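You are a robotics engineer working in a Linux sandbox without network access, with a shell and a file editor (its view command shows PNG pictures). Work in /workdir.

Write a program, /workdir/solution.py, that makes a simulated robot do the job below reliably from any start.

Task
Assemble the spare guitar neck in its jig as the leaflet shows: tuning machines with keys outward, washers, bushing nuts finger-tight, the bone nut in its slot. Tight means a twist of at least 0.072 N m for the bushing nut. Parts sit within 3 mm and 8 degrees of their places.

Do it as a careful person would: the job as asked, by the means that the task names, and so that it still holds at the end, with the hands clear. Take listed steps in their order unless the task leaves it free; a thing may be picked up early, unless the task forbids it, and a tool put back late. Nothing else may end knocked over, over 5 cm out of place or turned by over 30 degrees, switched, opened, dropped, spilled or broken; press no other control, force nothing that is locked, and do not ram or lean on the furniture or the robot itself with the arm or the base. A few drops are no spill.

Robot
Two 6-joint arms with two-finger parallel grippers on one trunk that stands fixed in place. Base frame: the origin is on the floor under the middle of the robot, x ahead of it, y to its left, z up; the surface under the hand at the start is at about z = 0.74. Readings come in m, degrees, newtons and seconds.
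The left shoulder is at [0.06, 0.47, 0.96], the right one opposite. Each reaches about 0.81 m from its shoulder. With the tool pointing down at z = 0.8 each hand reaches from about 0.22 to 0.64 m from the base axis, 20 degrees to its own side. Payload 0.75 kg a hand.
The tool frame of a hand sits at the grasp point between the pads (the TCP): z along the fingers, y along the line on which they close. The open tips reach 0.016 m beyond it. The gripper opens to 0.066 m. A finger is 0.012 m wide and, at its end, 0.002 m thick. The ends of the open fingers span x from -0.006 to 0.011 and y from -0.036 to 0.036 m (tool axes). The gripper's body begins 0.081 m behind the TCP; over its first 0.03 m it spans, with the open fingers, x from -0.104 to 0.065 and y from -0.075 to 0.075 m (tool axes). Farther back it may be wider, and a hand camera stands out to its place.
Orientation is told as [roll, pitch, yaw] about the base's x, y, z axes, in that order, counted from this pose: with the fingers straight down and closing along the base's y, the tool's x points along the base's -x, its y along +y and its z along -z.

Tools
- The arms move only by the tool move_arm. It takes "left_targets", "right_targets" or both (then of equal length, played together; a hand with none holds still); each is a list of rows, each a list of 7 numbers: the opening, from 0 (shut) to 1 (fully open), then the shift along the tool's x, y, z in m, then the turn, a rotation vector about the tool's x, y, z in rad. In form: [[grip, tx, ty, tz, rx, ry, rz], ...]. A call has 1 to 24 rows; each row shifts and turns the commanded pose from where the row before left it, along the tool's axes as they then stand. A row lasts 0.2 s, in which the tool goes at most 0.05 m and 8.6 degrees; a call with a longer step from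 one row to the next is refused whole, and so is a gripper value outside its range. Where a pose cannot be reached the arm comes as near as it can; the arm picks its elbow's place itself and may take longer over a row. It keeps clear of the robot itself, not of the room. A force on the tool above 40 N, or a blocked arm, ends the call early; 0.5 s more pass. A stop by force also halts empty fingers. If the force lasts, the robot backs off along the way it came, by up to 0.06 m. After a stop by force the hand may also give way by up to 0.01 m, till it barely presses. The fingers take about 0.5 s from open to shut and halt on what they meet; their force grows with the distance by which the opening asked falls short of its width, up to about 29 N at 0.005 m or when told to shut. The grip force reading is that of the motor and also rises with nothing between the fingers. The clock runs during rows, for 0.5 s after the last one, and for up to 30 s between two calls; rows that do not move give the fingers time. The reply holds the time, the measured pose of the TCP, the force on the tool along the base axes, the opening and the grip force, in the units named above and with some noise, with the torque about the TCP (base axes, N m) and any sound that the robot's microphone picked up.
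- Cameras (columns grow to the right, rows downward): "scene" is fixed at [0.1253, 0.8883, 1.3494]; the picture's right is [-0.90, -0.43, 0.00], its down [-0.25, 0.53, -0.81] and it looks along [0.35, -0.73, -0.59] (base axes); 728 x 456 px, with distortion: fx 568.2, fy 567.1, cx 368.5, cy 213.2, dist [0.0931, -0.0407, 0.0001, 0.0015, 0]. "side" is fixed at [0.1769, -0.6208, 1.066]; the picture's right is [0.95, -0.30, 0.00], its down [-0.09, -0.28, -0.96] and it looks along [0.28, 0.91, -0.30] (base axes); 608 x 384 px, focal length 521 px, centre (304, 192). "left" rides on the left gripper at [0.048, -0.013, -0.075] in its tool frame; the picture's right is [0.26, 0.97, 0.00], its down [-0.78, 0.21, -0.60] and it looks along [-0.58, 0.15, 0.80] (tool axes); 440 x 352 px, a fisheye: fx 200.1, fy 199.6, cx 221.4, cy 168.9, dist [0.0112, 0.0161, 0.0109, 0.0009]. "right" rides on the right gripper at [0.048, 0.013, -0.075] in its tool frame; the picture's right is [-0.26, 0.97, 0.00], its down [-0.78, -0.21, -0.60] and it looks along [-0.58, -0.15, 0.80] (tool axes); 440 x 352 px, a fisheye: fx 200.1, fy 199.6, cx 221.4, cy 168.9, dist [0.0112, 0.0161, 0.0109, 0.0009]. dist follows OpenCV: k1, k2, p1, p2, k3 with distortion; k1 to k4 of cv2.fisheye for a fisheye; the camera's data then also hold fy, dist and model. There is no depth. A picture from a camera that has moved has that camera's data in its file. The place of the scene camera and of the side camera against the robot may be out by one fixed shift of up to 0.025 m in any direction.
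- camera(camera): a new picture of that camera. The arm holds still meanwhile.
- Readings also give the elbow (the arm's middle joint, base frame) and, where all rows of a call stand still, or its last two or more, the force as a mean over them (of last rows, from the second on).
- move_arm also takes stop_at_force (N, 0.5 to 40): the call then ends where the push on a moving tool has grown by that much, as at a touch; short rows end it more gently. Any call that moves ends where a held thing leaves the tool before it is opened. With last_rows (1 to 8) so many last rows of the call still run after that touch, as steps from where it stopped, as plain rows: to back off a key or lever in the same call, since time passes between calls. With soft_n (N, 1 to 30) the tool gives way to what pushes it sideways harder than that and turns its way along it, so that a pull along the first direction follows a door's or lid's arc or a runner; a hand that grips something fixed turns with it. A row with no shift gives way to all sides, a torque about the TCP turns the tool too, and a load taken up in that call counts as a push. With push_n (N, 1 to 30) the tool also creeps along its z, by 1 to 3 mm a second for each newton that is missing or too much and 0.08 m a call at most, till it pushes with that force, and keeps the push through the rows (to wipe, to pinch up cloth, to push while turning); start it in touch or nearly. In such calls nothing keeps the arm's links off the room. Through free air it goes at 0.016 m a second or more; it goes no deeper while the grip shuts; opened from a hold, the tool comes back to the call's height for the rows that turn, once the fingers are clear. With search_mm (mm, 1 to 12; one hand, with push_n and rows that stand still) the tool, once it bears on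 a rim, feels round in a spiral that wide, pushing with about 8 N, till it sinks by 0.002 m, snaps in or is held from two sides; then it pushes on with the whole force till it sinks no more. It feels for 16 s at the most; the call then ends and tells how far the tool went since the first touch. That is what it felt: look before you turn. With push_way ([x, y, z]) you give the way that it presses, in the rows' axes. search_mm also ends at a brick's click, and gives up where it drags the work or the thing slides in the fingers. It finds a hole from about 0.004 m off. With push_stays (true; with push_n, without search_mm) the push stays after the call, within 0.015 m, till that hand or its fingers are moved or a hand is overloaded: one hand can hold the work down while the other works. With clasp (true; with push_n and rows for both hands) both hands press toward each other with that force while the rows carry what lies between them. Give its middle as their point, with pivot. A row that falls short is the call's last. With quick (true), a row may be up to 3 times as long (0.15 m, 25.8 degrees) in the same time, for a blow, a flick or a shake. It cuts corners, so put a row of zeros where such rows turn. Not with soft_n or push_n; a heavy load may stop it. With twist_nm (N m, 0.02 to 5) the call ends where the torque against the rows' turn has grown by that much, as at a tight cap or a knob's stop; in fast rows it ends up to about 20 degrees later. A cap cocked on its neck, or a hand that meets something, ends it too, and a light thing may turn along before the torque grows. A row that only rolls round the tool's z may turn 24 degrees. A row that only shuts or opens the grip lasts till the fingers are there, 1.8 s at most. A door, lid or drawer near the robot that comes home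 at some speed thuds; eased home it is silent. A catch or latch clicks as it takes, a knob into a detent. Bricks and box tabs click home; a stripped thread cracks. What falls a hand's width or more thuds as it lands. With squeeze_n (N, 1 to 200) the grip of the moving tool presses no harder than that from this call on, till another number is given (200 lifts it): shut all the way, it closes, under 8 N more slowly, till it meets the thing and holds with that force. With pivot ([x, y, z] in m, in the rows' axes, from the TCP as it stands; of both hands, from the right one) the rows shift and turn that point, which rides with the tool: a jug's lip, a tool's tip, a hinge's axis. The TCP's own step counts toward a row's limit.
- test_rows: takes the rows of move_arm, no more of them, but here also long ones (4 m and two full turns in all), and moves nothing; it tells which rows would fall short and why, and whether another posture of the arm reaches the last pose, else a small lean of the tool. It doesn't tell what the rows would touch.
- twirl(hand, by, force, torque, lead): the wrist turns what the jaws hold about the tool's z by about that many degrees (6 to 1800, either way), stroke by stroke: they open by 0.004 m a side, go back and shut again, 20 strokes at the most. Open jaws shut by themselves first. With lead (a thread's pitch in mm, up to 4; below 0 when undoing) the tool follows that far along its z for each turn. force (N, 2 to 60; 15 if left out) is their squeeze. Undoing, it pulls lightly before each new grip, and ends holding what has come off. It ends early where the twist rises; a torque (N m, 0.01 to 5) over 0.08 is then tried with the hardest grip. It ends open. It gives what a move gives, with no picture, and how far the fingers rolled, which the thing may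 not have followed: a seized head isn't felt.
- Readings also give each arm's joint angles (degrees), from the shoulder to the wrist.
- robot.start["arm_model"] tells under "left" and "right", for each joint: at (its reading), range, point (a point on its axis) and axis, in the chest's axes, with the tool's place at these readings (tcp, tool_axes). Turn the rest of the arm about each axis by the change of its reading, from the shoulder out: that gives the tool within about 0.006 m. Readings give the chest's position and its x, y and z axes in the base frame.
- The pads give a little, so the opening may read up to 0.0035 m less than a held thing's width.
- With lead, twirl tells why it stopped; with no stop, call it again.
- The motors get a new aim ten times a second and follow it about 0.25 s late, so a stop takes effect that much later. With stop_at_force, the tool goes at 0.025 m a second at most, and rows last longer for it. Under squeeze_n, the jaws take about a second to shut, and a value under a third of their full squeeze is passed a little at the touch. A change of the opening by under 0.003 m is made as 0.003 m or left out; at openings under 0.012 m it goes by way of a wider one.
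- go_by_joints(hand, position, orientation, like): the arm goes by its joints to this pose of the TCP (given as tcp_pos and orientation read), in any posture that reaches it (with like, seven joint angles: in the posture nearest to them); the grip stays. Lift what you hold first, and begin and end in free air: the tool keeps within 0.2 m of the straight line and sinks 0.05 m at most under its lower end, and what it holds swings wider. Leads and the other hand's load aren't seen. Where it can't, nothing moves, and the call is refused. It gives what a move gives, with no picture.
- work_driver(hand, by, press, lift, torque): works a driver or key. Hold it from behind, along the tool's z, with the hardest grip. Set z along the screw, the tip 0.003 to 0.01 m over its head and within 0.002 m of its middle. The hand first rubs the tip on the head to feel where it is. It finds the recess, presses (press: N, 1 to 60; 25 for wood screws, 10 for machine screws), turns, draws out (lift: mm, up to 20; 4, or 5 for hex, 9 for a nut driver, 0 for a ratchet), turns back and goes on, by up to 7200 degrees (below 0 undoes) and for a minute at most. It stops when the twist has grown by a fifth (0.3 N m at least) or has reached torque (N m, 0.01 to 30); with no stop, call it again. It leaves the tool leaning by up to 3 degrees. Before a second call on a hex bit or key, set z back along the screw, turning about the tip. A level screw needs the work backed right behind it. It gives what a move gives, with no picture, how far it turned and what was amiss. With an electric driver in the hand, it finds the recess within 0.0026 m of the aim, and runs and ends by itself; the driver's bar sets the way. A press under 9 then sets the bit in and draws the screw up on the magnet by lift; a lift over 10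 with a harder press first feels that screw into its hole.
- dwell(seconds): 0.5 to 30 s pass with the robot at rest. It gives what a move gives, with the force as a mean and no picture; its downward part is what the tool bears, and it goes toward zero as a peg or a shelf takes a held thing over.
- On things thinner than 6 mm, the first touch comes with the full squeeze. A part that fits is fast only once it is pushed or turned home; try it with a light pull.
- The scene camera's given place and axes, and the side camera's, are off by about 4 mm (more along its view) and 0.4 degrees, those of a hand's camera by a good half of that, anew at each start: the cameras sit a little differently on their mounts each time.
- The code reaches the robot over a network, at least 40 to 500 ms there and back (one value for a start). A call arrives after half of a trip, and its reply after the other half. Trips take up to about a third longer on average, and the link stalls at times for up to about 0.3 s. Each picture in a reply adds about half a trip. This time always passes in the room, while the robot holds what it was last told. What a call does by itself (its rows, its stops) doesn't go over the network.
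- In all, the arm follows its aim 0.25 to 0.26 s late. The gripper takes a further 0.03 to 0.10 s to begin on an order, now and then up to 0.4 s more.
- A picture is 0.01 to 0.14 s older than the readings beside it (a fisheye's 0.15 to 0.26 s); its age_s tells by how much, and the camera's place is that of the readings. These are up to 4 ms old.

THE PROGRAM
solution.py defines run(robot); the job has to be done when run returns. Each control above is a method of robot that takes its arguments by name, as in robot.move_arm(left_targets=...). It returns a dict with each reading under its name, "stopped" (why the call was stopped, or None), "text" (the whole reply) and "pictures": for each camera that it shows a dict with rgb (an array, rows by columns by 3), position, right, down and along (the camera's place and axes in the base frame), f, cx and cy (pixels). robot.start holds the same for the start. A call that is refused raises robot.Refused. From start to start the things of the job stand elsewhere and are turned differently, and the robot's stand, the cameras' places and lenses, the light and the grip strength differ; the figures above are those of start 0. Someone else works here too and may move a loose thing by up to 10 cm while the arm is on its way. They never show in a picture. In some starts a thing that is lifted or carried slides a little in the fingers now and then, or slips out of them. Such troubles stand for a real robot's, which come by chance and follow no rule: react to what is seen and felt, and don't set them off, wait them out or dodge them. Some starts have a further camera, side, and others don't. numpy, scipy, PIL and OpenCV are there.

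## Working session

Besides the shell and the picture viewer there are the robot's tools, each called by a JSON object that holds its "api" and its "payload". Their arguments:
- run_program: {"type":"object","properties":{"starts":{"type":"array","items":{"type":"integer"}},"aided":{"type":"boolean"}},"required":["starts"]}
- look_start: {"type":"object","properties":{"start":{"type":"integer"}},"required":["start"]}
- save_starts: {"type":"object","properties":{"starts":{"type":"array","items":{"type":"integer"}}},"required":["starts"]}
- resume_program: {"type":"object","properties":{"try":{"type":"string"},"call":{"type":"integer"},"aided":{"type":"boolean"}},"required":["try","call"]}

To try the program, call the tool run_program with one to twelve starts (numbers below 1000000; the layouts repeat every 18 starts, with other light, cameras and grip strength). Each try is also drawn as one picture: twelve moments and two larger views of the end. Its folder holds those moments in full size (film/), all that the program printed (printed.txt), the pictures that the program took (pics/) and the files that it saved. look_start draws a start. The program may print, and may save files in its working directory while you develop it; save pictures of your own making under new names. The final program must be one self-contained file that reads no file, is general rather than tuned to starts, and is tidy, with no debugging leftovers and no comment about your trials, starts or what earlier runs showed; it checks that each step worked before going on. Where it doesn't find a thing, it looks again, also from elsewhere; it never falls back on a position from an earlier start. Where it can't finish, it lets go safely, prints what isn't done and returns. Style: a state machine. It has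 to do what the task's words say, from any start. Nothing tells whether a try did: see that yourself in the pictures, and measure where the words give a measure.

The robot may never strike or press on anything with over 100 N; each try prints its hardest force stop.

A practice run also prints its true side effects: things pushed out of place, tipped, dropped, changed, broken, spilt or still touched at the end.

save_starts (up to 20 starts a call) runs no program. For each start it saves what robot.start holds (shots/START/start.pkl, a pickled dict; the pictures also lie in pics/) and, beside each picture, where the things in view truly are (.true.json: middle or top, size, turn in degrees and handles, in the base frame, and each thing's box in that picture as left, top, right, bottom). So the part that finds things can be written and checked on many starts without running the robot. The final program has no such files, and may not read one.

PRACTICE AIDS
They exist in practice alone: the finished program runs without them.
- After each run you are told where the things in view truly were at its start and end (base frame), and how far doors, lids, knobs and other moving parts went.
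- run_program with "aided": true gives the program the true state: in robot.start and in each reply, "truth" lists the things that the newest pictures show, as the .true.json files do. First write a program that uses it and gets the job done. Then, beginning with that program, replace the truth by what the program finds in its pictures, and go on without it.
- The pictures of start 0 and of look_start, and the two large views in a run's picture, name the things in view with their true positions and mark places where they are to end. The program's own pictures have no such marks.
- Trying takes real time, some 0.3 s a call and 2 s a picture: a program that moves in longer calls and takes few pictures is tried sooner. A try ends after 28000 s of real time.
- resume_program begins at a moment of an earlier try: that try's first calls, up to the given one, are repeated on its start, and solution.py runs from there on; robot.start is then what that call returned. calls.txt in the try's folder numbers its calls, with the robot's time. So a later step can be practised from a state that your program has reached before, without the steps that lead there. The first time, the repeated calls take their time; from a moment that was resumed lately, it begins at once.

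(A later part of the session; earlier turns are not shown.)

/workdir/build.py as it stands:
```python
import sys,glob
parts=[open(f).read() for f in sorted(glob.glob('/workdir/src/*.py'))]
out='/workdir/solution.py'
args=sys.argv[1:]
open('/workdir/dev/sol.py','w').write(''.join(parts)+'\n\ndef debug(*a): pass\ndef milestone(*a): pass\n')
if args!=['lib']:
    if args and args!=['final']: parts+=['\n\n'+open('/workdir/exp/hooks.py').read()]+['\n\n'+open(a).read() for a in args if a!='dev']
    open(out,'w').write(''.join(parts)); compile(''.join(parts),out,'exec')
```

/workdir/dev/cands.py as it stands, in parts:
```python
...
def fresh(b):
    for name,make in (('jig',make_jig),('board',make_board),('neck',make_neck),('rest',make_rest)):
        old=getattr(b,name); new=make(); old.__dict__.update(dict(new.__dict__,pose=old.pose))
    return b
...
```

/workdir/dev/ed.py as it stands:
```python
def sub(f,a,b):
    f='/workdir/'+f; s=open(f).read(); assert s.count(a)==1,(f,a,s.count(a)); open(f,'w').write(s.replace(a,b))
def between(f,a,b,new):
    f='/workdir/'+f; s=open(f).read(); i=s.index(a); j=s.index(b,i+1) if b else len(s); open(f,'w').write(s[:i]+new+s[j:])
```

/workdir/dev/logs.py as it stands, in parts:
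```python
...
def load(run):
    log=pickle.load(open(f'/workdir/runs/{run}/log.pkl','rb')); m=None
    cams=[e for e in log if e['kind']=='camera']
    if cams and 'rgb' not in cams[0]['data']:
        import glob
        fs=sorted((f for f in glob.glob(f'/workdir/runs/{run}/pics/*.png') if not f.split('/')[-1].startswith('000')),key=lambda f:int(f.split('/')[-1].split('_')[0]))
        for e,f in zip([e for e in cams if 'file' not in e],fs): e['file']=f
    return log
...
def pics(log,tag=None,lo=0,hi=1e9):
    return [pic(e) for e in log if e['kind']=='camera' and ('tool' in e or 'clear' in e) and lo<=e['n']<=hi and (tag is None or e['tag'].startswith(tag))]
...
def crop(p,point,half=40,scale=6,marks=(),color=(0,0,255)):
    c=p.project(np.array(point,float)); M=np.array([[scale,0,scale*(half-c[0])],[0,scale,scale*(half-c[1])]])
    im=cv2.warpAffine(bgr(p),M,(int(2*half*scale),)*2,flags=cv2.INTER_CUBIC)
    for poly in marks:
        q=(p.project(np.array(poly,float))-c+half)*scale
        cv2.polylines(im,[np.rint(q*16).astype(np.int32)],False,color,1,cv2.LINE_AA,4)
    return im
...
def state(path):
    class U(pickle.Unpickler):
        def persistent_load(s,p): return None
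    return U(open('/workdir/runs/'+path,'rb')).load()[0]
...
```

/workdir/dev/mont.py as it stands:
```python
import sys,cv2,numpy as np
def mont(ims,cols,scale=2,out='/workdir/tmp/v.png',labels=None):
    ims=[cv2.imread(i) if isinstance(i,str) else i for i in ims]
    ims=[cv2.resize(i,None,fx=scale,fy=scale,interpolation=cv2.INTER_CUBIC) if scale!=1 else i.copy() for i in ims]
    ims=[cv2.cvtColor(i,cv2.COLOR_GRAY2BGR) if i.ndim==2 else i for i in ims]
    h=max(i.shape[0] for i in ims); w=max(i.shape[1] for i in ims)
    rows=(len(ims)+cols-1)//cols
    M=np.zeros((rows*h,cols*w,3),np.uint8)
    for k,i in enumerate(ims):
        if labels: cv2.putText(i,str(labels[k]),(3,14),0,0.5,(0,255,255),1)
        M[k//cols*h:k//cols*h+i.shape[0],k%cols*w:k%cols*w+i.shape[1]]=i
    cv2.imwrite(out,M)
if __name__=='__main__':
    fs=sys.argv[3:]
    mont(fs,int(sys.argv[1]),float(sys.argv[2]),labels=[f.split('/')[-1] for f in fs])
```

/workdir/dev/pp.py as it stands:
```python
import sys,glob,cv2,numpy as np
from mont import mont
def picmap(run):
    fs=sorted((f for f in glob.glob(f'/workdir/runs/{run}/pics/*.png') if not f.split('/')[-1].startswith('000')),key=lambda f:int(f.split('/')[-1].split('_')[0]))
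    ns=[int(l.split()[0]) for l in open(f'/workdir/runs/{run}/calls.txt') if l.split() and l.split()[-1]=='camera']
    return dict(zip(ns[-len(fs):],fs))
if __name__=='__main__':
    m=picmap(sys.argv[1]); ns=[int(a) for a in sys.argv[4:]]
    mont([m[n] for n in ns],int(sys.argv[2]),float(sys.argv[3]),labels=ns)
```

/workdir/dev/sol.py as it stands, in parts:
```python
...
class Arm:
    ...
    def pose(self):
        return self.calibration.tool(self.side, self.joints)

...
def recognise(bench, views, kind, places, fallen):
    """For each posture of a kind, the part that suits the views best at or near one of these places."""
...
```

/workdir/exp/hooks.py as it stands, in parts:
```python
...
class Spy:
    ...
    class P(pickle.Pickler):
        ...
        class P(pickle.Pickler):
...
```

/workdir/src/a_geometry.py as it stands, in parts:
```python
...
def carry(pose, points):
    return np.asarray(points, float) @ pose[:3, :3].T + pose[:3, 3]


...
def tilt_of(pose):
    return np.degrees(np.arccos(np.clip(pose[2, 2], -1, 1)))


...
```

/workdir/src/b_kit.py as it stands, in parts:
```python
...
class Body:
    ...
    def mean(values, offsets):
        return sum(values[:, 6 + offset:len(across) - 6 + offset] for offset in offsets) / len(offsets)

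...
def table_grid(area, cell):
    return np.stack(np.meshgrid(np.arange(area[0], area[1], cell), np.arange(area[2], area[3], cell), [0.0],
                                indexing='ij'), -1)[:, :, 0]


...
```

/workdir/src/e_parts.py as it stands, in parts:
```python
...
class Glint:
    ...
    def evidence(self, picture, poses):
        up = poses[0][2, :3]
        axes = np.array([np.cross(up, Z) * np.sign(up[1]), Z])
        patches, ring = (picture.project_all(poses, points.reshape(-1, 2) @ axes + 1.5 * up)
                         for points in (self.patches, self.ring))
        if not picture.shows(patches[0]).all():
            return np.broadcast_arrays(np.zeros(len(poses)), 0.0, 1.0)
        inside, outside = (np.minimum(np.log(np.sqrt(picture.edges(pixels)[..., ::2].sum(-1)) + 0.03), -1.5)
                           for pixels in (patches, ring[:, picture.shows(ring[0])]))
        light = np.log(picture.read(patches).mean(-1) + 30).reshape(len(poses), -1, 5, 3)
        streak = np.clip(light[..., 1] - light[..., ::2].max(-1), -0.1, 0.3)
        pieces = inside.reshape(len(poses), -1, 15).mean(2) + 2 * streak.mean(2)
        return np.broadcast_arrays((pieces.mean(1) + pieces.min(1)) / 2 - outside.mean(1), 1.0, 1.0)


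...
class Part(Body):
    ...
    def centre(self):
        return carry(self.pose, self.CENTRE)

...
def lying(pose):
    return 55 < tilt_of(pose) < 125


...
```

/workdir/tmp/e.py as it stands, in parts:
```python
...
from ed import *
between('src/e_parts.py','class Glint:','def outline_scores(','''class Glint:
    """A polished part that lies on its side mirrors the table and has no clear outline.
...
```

```bash
cd /workdir; cat dev/slips.py; dev/py dev/slips.py '05[2-6]_*' 2>&1 | cut -c1-200 | head -40; cat dev/logs.py
```

```text
from logs import *
import sys,glob,os
for r in sys.argv[1:]:
  for d in sorted(glob.glob('/workdir/runs/'+r)):
    if not os.path.exists(d+'/log.pkl'): continue
    log=load(os.path.basename(d)); dbg=[l.split(None,1) for l in open(d+'/debug.txt')]
    for i,e in enumerate(log):
        s=e.get('reply',{}).get('stopped')
        if s:
            f=[t.strip() for n,t in dbg if int(n)<e['n'] and t.startswith('fetch')]
            pk=[n for n,t in dbg if int(n)<e['n'] and t.startswith('picked')]
            k=[a for a in e['args'] if a.endswith('targets')]
            prev=[x for x in log[:i] if 'pose' in x and x['kind']!='camera'][-1]; nxt=[x for x in log[i:] if 'pose' in x and x['kind']!='camera'][0]
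            print(os.path.basename(d),e['n'],'t=%.0f'%e['clock'],s[:60],'| rows',len(e['args'][k[0]]) if k else None,'| picked',pk[-1:],f[-1][:70] if f else '','| from',carry(prev['pose'],TIP).round(),'to',carry(nxt['pose'],TIP).round(),[l for l in (e.get('text') or '').split('\n') if 'sound' in l])
052_start11 167 t=368 stopped in row 5 (left hand): the held thing left the tool;  | rows 24 | picked ['164'] fetch tuning machine [-168.6  475.1    0. ] 0 (23.0, -40.0) left -16 [ | from [-167.  475.
052_start4 481 t=864 stopped in row 6 (left hand): the held thing left the tool;  | rows 14 | picked ['430'] fetch tuning machine [-22.8 -38.9  19.1] 8 (-23.0, -40.0) right 15 Non | from [-60.  -9. 12
052_start4 812 t=1480 stopped in row 6 (left hand): the held thing left the tool;  | rows 13 | picked ['809'] fetch washer [-132.   140.2    7.7] 0 (-23.0, 40.0) left 0 None | from [-132.  140.   23.]
052_start4 840 t=1522 stopped in row 9 (left hand): the held thing left the tool;  | rows 18 | picked ['837'] fetch washer [-100.9  116.     7.7] 0 (-23.0, 40.0) left 0 None | from [-102.  116.   21.]
052_start4 929 t=1656 stopped in row 5 (right hand): the held thing left the tool; | rows 5 | picked ['928'] fetch washer [-142.    35.9    7.7] 0 (-23.0, -40.0) right 0 None | from [-141.   36.    8.
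052_start5 133 t=220 stopped in row 5 (right hand): the held thing left the tool; | rows 19 | picked ['130'] fetch tuning machine [-189.4  253.6    0. ] 0 (23.0, 40.0) right -16 N | from [-189.  254. 
052_start8 795 t=1275 stopped in row 3 (right hand): the held thing left the tool; | rows 3 | picked ['765'] fetch washer [-133.    34.7    7.7] 0 (23.0, -40.0) right 0 None | from [-133.   33.    8.]
052_start8 998 t=1540 stopped in row 4 (left hand): the held thing left the tool;  | rows 18 | picked ['978'] fetch bushing nut [ 69.5 371.7  -0. ] 0 (-23.0, 40.0) left 28 None | from [-22.  34.  59.]
052_start8 1080 t=1620 stopped in row 7 (left hand): the held thing left the tool;  | rows 15 | picked ['1024'] fetch bushing nut [ 71.9 243.    0. ] 0 (-23.0, 0.0) left 36 None | from [-22.  -1.  55.
053_start11 167 t=375 stopped in row 5 (left hand): the held thing left the tool;  | rows 24 | picked ['164'] fetch tuning machine [-168.6  475.1    0. ] 0 (23.0, -40.0) left -16 [ | from [-167.  475.
054_start11 168 t=376 stopped in row 6 (left hand): the held thing left the tool;  | rows 24 | picked ['164'] fetch tuning machine [-168.6  475.1    0. ] 0 (23.0, -40.0) left -16 [ | from [-167.  475.
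055_start11 175 t=384 stopped in row 5 (left hand): the held thing left the tool;  | rows 5 | picked ['164'] fetch tuning machine [-168.6  475.1    0. ] 0 (23.0, -40.0) left -16 [ | from [-168.  474. 
056_start0 554 t=1320 stopped in row 3 (right hand): the held thing left the tool; | rows 5 | picked ['553'] fetch aside bone nut [ -8.6 -95.7   2.5] 90 right -36 [ -54. -124.] 48 | from [ -12. -100. 
056_start10 306 t=739 stopped in row 3 (right hand): the held thing left the tool; | rows 5 | picked ['305']  | from [-137.  -38.    8.] to [-137.  -39.   22.] []
056_start7 715 t=1132 stopped in row 3 (right hand): the held thing left the tool; | rows 5 | picked ['714'] fetch washer [-100.7  -36.     7.7] 0 (-23.0, -40.0) right 0 None | from [-100.  -35.    9.
import pickle,sys,numpy as np,cv2
sys.path.insert(0,'/workdir/dev')
from sol import *
from mont import mont
np.set_printoptions(precision=2,suppress=True,linewidth=200)
from pp import picmap
def load(run):
    log=pickle.load(open(f'/workdir/runs/{run}/log.pkl','rb')); m=None
    cams=[e for e in log if e['kind']=='camera']
    if cams and 'rgb' not in cams[0]['data']:
        import glob
        fs=sorted((f for f in glob.glob(f'/workdir/runs/{run}/pics/*.png') if not f.split('/')[-1].startswith('000')),key=lambda f:int(f.split('/')[-1].split('_')[0]))
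        for e,f in zip([e for e in cams if 'file' not in e],fs): e['file']=f
    return log
def pic(e):
    d=e['data'] if 'rgb' in e['data'] else dict(e['data'],rgb=cv2.imread(e['file'])[...,::-1])
    p=Picture(d); p.pose=e['pose']
    if 'clear' in e: p.clear=np.unpackbits(e['clear'])[:p.clear.size].reshape(p.clear.shape)>0
    else: hide_fingers(p,e['tool'],e['opening'])
    p.e=e; p.tag=e['tag']; p.side=e['side']; p.n=e['n']; p.joints=e['joints']; p.opening=e['opening']; return p
def pics(log,tag=None,lo=0,hi=1e9):
    return [pic(e) for e in log if e['kind']=='camera' and ('tool' in e or 'clear' in e) and lo<=e['n']<=hi and (tag is None or e['tag'].startswith(tag))]
def bgr(p): return np.ascontiguousarray(p.image[...,::-1].astype(np.uint8))
def crop(p,point,half=40,scale=6,marks=(),color=(0,0,255)):
    c=p.project(np.array(point,float)); M=np.array([[scale,0,scale*(half-c[0])],[0,scale,scale*(half-c[1])]])
    im=cv2.warpAffine(bgr(p),M,(int(2*half*scale),)*2,flags=cv2.INTER_CUBIC)
    for poly in marks:
        q=(p.project(np.array(poly,float))-c+half)*scale
        cv2.polylines(im,[np.rint(q*16).astype(np.int32)],False,color,1,cv2.LINE_AA,4)
    return im
def ortho(p,x0,x1,y0,y1,z,res=0.5):
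    g=np.stack(np.meshgrid(np.arange(x0,x1,res),np.arange(y0,y1,res),[z],indexing='ij'),-1)[:,:,0]
    return np.clip(p.read(p.project(g))[...,::-1],0,255).astype(np.uint8).copy()
def true_world(log):
    """function that takes a truth entry to its pose in the world"""
    t=[t for t in log[0]['reply']['truth'] if t['name']=='guitar neck'][0]
    o=np.array(t['centre'])*1000-[115.9,240.25,35]; o[2]=740
    return lambda t: upright(*(np.array(t['centre'])*1000-o),t['yaw'])
def patch(p,T,x0,x1,y0,y1,z,res=0.2):
    g=np.stack(np.meshgrid(np.arange(x0,x1,res),np.arange(y0,y1,res),[z],indexing='ij'),-1)[:,:,0]
    return np.clip(p.read(p.project(carry(T,g)))[...,::-1],0,255).astype(np.uint8).copy()
import sol as _sol
def state(path):
    class U(pickle.Unpickler):
        def persistent_load(s,p): return None
    return U(open('/workdir/runs/'+path,'rb')).load()[0]
def overlay(p,outline,pose,half=50,scale=4,centre=(0,0,0)):
    pts,ways,w=outline.seen_from(carry(inverse(pose),p.eye))
    return crop(p,carry(pose,centre),half,scale,[carry(pose,[a-.5*b,a+.5*b]) for a,b in zip(pts,ways)])
```

```bash
cd /workdir; grep -n "fetch aside.* \(9[0-9]\|8[0-9]\|1[0-2][0-9]\) \(left\|right\)" runs/05[26]_*/debug.txt | cut -c1-150; sed -n '/^8[0-9][0-9] /p' runs/056_start7/debug.txt | tail -40 | cut -c1-150
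```

```text
runs/052_start14/debug.txt:316:891 fetch aside bushing nut [-115.   364.8    5.2] 90 left -36 [-114.  357.] 48
runs/056_start0/debug.txt:126:393 fetch aside tuning machine [-32.4 474.4  19.8] 90 left 0 [-64. 471.] 0
runs/056_start0/debug.txt:132:404 fetch aside tuning machine [-32.6 426.8  19.8] 90 left 0 [-64. 399.] 0
runs/056_start0/debug.txt:146:434 fetch aside tuning machine [-103.3  222.8    9.8] 90 left 0 [-107.  210.] 0
runs/056_start0/debug.txt:167:485 fetch aside bushing nut [-31.  100.5  15.2] 90 left -36 [-66.  93.] 48
runs/056_start0/debug.txt:176:509 fetch aside bushing nut [-31.4  36.9  27.2] 90 left -36 [-66.  93.] 48
runs/056_start0/debug.txt:185:530 fetch aside bone nut [ -8.6 -95.7   2.5] 90 right -36 [ -54. -124.] 48
runs/056_start0/debug.txt:193:575 fetch aside tuning machine [-107.9  210.1    9.8] 90 left 0 [-107.  210.] 0
runs/056_start0/debug.txt:203:601 fetch aside bushing nut [ -49.3 -157.     5.2] 90 right -36 [ -54. -149.] 48
runs/056_start0/debug.txt:217:625 fetch aside tuning machine [-107.2  209.3    9.8] 90 left 0 [-107.  210.] 0
runs/056_start10/debug.txt:135:401 fetch aside tuning machine [-30.4  66.1  19.4] 90 left -36 [-78. 212.] 48
runs/056_start10/debug.txt:141:404 fetch aside bushing nut [ 29.6 -68.4  15.2] 90 right -36 [-66. -77.] 48
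runs/056_start10/debug.txt:150:440 fetch aside bushing nut [-30.6  86.3  15.2] 90 left -36 [-78. 213.] 48
runs/056_start10/debug.txt:156:444 fetch aside tuning machine [-35.8  68.4  19.8] 90 right -36 [-67.  92.] 48
runs/056_start10/debug.txt:163:448 fetch aside bushing nut [-30.4 -76.1  15.2] 90 right -36 [-66. -77.] 48
runs/056_start10/debug.txt:173:476 fetch aside tuning machine [-29.1  68.8  19.8] 90 left -36 [-67.  92.] 48
runs/056_start10/debug.txt:180:481 fetch aside bushing nut [-37.1 -92.2   5.2] 90 right 44 [ -86. -142.] 44
runs/056_start13/debug.txt:340:875 fetch aside bushing nut [-116.   345.8    5.2] 90 left -36 [-115.  355.] 48
runs/056_start13/debug.txt:373:974 fetch aside bushing nut [-145.8  244.7    5.2] 90 left -36 [-150.  237.] 48
runs/056_start13/debug.txt:381:987 fetch aside bushing nut [-169.9   30.6   12.9] 90 right -4 [-57.  88.] -4
runs/056_start13/debug.txt:384:990 fetch aside bushing nut [-176.3   31.5   12.9] 90 right 0 [-57.  96.] 0
runs/056_start13/debug.txt:392:1003 fetch aside bushing nut [36.  62.9 49.3] 90 left 40 [-120.  219.] 40
runs/056_start15/debug.txt:140:459 fetch aside tuning machine [-103.7    7.3   17.5] 90 right 4 [-70. -96.] 4
runs/056_start15/debug.txt:149:471 fetch aside bushing nut [-133.9  301.6    5.2] 90 left 12 [-129.  288.] 12
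runs/056_start15/debug.txt:155:483 fetch aside bone nut [-141.6  331.5    2.5] 90 left 0 [-146.  335.] 0
runs/056_start15/debug.txt:160:506 fetch aside tuning machine [-32.7 538.5  52.4] 90 left 0 [-75. 544.] 0
runs/056_start15/debug.txt:169:508 fetch aside bushing nut [-129.8  267.4    5.2] 90 left 0 [-117.  289.] 0
runs/056_start3/debug.txt:143:423 fetch aside tuning machine [-33.6   6.9  31.8] 90 right -36 [ -67. -100.] 48
runs/056_start3/debug.txt:152:444 fetch aside bushing nut [ 40.1 -92.7   5.2] 90 right -24 [ -44. -125.] -24
runs/056_start3/debug.txt:160:446 fetch aside bushing nut [ 35.9 -92.3   5.2] 90 right 44 [ -46. -130.] 44
runs/056_start6/debug.txt:127:385 fetch aside bushing nut [ 29.  445.2  15.2] 90 left -8 [-63. 419.] -8
runs/056_start6/debug.txt:137:394 fetch aside tuning machine [ -8.4 620.9   9.4] 90 left 0 [-64. 543.] 0
runs/056_start6/debug.txt:143:407 fetch aside tuning machine [-18.6 616.5   9.8] 90 left 0 [-87. 544.] 0
runs/056_start6/debug.txt:148:409 fetch aside tuning machine [-34.5   0.3  31.8] 90 right -36 [ -66. -100.] 48
runs/056_start6/debug.txt:157:437 fetch aside tuning machine [-52.7  96.1   9.8] 90 left 4 [-91. 207.] 4
runs/056_start6/debug.txt:179:479 fetch aside tuning machine [-33.8 432.3  19.8] 90 left 0 [-76. 423.] 0
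runs/056_start6/debug.txt:184:481 fetch aside tuning machine [ 15.6 617.6   9.8] 90 left 0 [-77. 553.] 0
813 sight bushing nut [ 0.  -0.1  0.   0.   0.  -0.3] 1.3
813 rivals [(126, 0), (107, 180)]
815 sight bushing nut [-0.1 -0.3  0.   0.   0.  -1. ] 1.32
825 landed [-0.2  0.2  0. ]
826 picked [0.1 0.9 0. ] 10.2
828 in hand [ 0.4 -0.2  0.3 -0.   0.  -0. ] 117 120
830 in hand [ 0.  -0.1  0.  -0.  -0.   0. ] 122 122
834 over (-0.8, 0.6) [-0.8  0.1  1.8] [-0.1  0.1 -5.2]
835 sunk [-0.8 -0.4 -0.3]
836 swing 9 -1.1
839 == state (4, 'nuts', 0) t=1314
839 fetch bushing nut [-53.8 297.7   0. ] 0 (-23.0, 0.0) left 20 None
841 sight bushing nut [-0.6  0.6 -0.   0.  -0.  -2.4] 1.38
841 rivals [(138, 0), (89, 180), (74, 90)]
843 sight bushing nut [-0.1 -0.4 -0.   0.   0.   3.5] 1.36
849 landed [ 0.  -0.6 -0.2]
850 picked [-0.1  1.1  0.1] 10.2
852 in hand [ 0.5 -0.2  0.5 -0.   0.   0. ] 117 119
855 in hand [-0.  -0.1 -0.  -0.  -0.   0. ] 128 128
859 over (-0.8, 0.6) [-1.5  0.1  1.2] [-0.8 -0.2 -5.9]
860 sunk [ 0.1  0.  -0.1]
861 swing 7 -0.0
864 == state (3, 'nuts', 0) t=1349
864 fetch bushing nut [-143.4  -29.8    7.7] 0 (-23.0, -40.0) right 4 None
867 sight bushing nut [ 0.4 -0.2  0.  -0.   0.   0.6] 2.01
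867 rivals [(199, 0), (135, 180), (99, 90)]
869 sight bushing nut [ 0.   0.3  0.  -0.   0.  -2.4] 1.9
881 landed [ 0.  -0.4 -0.1]
882 picked [0.1 0.1 0.1] 10.2
884 in hand [-0.  0. -0. -0.  0.  0.] 101 101
886 in hand [ 0. -0.  0.  0.  0. -0.] 112 115
890 over (-0.8, 0.6) [-0.8  0.3  1.3] [ 0.2 -0.5 -4.9]
891 sunk [ 0.4  0.3 -0.2]
892 swing 9 -1.8
895 == state (2, 'nuts', 0) t=1389
895 TROUBLE nuts Trouble('no bushing nut can be brought to its place')
897 == state (2, 'search', 1) t=1391
897 TROUBLE nuts Trouble('no bushing nut can be brought to its place')
899 == state (2, 'search', 2) t=1394
899 TROUBLE nuts Trouble('no bushing nut can be brought to its place')
```

```bash
cd /workdir; sed -n '325,400p' runs/056_start13/debug.txt | cut -c1-150; sed -n '144,152p;193,202p' runs/056_start0/debug.txt | cut -c1-150; sed -n '305,325p' runs/052_start14/debug.txt | cut -c1-150
```

```text
840 over (-0.8, 0.6) [-1.4 -0.8  1.6] [ 1.5 -1.7 -0.8]
843 in hand [ 0.  -0.1  0.  -0.  -0.  -0. ] 140 146
847 over (-0.8, 1.3) [-1.4  1.1  0.8] [-1.1  0.2 -6.1]
848 sunk [ 0.2 -0.1 -0.2]
849 swing 9 0.0
852 == state (3, 'nuts', 0) t=1560
852 fetch aside bushing nut [ 68.  282.8  12. ] 180 left -36 [-116.  346.] 48
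855 sight bushing nut [ 0.7  0.1  0.   0.  -0.  -3.8] 1.44
855 rivals [(150, 0), (143, 180)]
857 sight bushing nut [-0.2  0.5 -0.  -0.   0.  -1.4] 1.5
863 landed [-0.5 -0.4  0.5]
864 picked [-0.2  0.8  0.2] 10.3
866 in hand [ 0.1 -0.5  0.1 -0.  -0.   0. ] 137 136
869 in hand [ 0.2 -0.   0.  -0.  -0.   0. ] 125 125
873 put down [-116.   345.9    7.3] 96 [-0.2 -0.6 -0.4]
875 fetch aside bushing nut [-116.   345.8    5.2] 90 left -36 [-115.  355.] 48
878 sight bushing nut [-1.4  0.3  0.   0.  -0.   1.6] 0.77
878 rivals []
880 sight bushing nut [ 0.8 -0.6  0.  -0.   0.   7.1] 0.73
886 landed [-0.  -0.1 -0.2]
887 picked [-0.   1.1 -0.2] 11.6
889 in hand [-0.2  0.   0.1 -0.  -0.  -0. ] 137 139
893 in hand [ 0.1  0.   0.1 -0.  -0.   0. ] 101 80
897 put down [-115.   355.2   -0.2] 6 [-0.2 -0.2 -0.8]
899 fetch bushing nut [-114.3  355.8    0. ] 0 (-23.0, 0.0) left 36 None
902 sight bushing nut [-0.6 -0.   0.   0.  -0.  -3.4] 1.6
902 rivals [(162, 0), (109, 180), (79, 90)]
904 sight bushing nut [ 0.1  0.  -0.   0.   0.  -0.1] 1.78
914 landed [-0.3 -0.  -0.2]
915 picked [-0.1 -0.  -0.2] 10.4
917 in hand [-0.1 -0.2 -0.2  0.   0.  -0. ] 148 146
921 in hand [-0.   0.  -0.1 -0.  -0.  -0. ] 158 160
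925 over (-0.8, 0.6) [-1.   1.4  0.5] [-1.1  0.7 -6.4]
926 sunk [ 0.3 -0.1  0.1]
927 swing 7 0.0
930 == state (2, 'nuts', 0) t=1702
930 fetch aside bushing nut [-71.9 169.7  12. ] 180 left -36 [-146.  245.] 48
933 sight bushing nut [-7.  -0.2  0.   0.   0.  -7.6] 1.33
933 rivals [(141, 0), (132, 180)]
933 fetch aside bushing nut [-79.  169.5  12. ] 180 left -36 [-146.  245.] 48
935 sight bushing nut [-0.1  0.   0.   0.   0.  -2.8] 1.21
935 rivals [(135, 0), (118, 180)]
937 sight bushing nut [-0.1 -0.  -0.   0.  -0.   2.1] 1.49
961 landed [-0.3  0.8  1.9]
962 picked [-1.8 -1.5  1. ] 10.0
964 in hand [ 0.4  0.8 -0.2 -4.1  2.4 -0. ] 136 136
968 in hand [-0.1  0.6 -0.1  0.  -0.   0. ] 105 105
972 put down [-145.8  244.7    6.5] 96 [-0.  -0.1 -1.2]
974 fetch aside bushing nut [-145.8  244.7    5.2] 90 left -36 [-150.  237.] 48
977 sight bushing nut [ 1.8 -1.3 -0.   0.  -0.   0.2] 0.42
977 rivals []
977 TROUBLE nuts Trouble('a bushing nut is not where it was')
977 == state (2, 'recover', 1) t=1782
982 == state (2, 'search', 1) t=1789
987 found bushing nut [-169.9   30.6   12.9] 90 95
987 == state (2, 'orient', 1) t=1799
987 fetch aside bushing nut [-169.9   30.6   12.9] 90 right -4 [-57.  88.] -4
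990 sight bushing nut [-6.4  0.9  0.   0.   0.  -6.1] 0.63
990 rivals []
990 fetch aside bushing nut [-176.3   31.5   12.9] 90 right 0 [-57.  96.] 0
993 sight bushing nut [-2.  -0.3 -0.   0.  -0.  -0.5] 0.12
993 rivals []
993 TROUBLE nuts Trouble('a bushing nut is not where it was')
993 == state (2, 'recover', 2) t=1821
998 == state (2, 'search', 2) t=1828
1003 found bushing nut [36.  62.9 49.3] 90 114
1003 == state (2, 'orient', 2) t=1839
1003 fetch aside bushing nut [36.  62.9 49.3] 90 left 40 [-120.  219.] 40
1006 sight bushing nut [-3.6 -2.  -0.   0.  -0.  12.1] 0.24
1006 rivals [(91, 90)]
1006 TROUBLE nuts Trouble('no bushing nut can be brought to its place')
1006 == state (2, 'recover', 3) t=1860
1008 == state (2, 'search', 3) t=1863
1008 TROUBLE nuts Trouble('no bushing nut can be brought to its place')
1010 == state (2, 'search', 4) t=1865
1010 TROUBLE nuts Trouble('no bushing nut can be brought to its place')
434 found tuning machine [185.1 336.   32.4] 138 125
434 == state (20, 'search', 5) t=1042
434 fetch aside tuning machine [-103.3  222.8    9.8] 90 left 0 [-107.  210.] 0
436 sight tuning machine [-0.1 -0.2 -0.4  0.  -0.   1.1] 0.82
438 sight tuning machine [ 0.1  0.5 -0.2  0.   0.  -1.1] 0.69
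442 landed [-0.1  0.8 -0.4]
443 picked [-0.6  0.3  0.1] 4.3
445 in hand [0.1 0.6 1.1 0.  0.  0. ] 73 77
448 in hand [ -0.5  -8.3   1.7 -20.1   1.    0.1] 79 79
575 fetch aside tuning machine [-107.9  210.1    9.8] 90 left 0 [-107.  210.] 0
578 sight tuning machine [-3.  -0.1 -0.5  0.  -0.  -2.6] 0.65
580 sight tuning machine [-0.1 -0.3 -0.2 -0.   0.  -1.1] 0.61
590 landed [ 0.  -0.3 -0.5]
591 picked [ 0.5  1.8 -0.6] 4.3
593 in hand [ 0.1  1.2  2.2 -0.  -0.  -0. ] 49 50
595 in hand [ 0.2  0.   0.1  0.  -0.  -0. ] 57 64
599 put down [-107.2  209.3   10.1] 90 [-0.2 -0.8 -0.3]
601 righted tuning machine [-102.2  211.2    9.8] 90 [([-93.0, 230.0, 11.0], 90)]
601 == state (20, 'search', 11) t=1416
864 in hand [ 0.2 -0.3  0.1  0.   0.   0. ] 94 106
868 put down [-66.2 354.8  12.4] 180 [-0.2 -1.2  0.4]
870 fetch aside bushing nut [-66.2 354.8  12. ] 180 left -36 [-115.  366.] 48
873 sight bushing nut [-0.5 -0.2  0.   0.  -0.  -2.4] 1.45
873 rivals [(148, 0), (142, 180)]
875 sight bushing nut [-0.2  0.2 -0.  -0.   0.   0.7] 1.4
879 landed [ 0.  -0.2  0.7]
880 picked [ 0.1 -0.   0. ] 10.1
882 in hand [-0.4  0.   0.1  0.   0.  -0. ] 135 135
885 in hand [ 0.2 -0.1 -0.  -0.  -0.  -0. ] 114 117
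889 put down [-115.   364.8    6.7] 96 [ 0.3 -0.8 -1. ]
891 fetch aside bushing nut [-115.   364.8    5.2] 90 left -36 [-114.  357.] 48
894 sight bushing nut [  3.9  -5.    0.    0.    0.  -15.5] 0.5
894 rivals []
894 TROUBLE nuts Trouble('a bushing nut is not where it was')
894 == state (3, 'recover', 1) t=1552
899 == state (3, 'search', 1) t=1560
903 found bushing nut [-82.2 176.    5.2] 90 89
903 found bushing nut [121.6 427.9  11.2] 90 83
903 == state (3, 'orient', 1) t=1567
903 TROUBLE nuts Trouble('a bushing nut cannot be moved from where it lies')
```

```bash
cd /workdir; python3 - <<'EOF'
import sys; sys.path.insert(0,'/workdir/dev')
from ed import *
sub('src/e_parts.py',"        return np.broadcast_arrays((pieces.mean(1) + pieces.min(1)) / 2 - outside.mean(1), 1.0, 1.0)",
"        return np.broadcast_arrays(1.1 * np.tanh((pieces.mean(1) + pieces.min(1)) / 2 - outside.mean(1)), 1.0, 1.0)")
EOF
python3 build.py lib
cat > tmp/a.py <<'EOF'
import sys; sys.path.insert(0,'/workdir/dev')
from cands import *
ims=[]
for run,n,kind,xy in (('056_start13',878,Nut,(-116,346)),('056_start13',880,Nut,(-116,346)),('056_start13',977,Nut,(-146,245)),('052_start14',894,Nut,(-115,365)),('056_start0',436,Machine,(-103,222)),('056_start0',438,Machine,(-103,222)),('056_start0',578,Machine,(-108,210)),('056_start13',855,Nut,(68,283)),('056_start13',902,Nut,(-114,356))):
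    log=load(run); P=pics(log,None,n-1,n); p=P[-1]
    b=fresh(state(run+'/'+os.path.basename(glob.glob(f'/workdir/runs/{run}/state_*')[0])).bench)
    places=table_grid((-7,7.1,-7,7.1),1.0).reshape(-1,3)+[*xy,0]
    R=list(recognise(b,[p],kind,places,True))
    print(run,n,[(round(r.score,2),round(tilt_of(r.pose)),r.centre[:2].round(1),round(np.degrees(np.arctan2(r.pose[1,2],r.pose[0,2])))) for r in R])
    L=[r for r in R if lying(r.pose)]
    marks=[carry(r.pose,[(0,0,0),(0,0,kind.HEIGHT)]) for r in L[:1]]+[carry(r.pose,[(-3,0,0),(3,0,0)]) for r in L[:1]]
    ims.append(crop(p,(*xy,5),60,2.2,marks))
cv2.imwrite('tmp/v.png',np.vstack([np.hstack(ims[i:i+3]) for i in (0,3,6)]))
EOF
dev/py tmp/a.py
```

```text
056_start13 878 [(1.01, 90, array([-116.3,  349.1]), -70)]
056_start13 880 [(1.02, 90, array([-116.4,  349. ]), -73)]
056_start13 977 [(0.96, 90, array([-145.8,  241.3]), 76)]
052_start14 894 [(1.04, 90, array([-117.3,  361. ]), 87)]
056_start0 436 [(0.74, 90, array([-99.8, 217.6]), -60), (0.7, 90, array([-100.5,  215.8]), 31)]
056_start0 438 [(0.64, 90, array([-99.1, 217.9]), -62), (0.58, 90, array([-96. , 218.2]), 18)]
056_start0 578 [(0.76, 90, array([-102.,  210.]), 24), (0.66, 90, array([-103.3,  209.6]), 110)]
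056_start13 855 [(1.49, 0, array([ 69.2, 283.2]), -92), (1.43, 180, array([ 68.7, 282.9]), -38), (0.98, 90, array([ 70.9, 285.9]), 91)]
056_start13 902 [(1.63, 0, array([-114.8,  355.7]), 132), (1.09, 180, array([-115.1,  355.9]), 115), (0.95, 90, array([-118.1,  353.1]), 91)]
```

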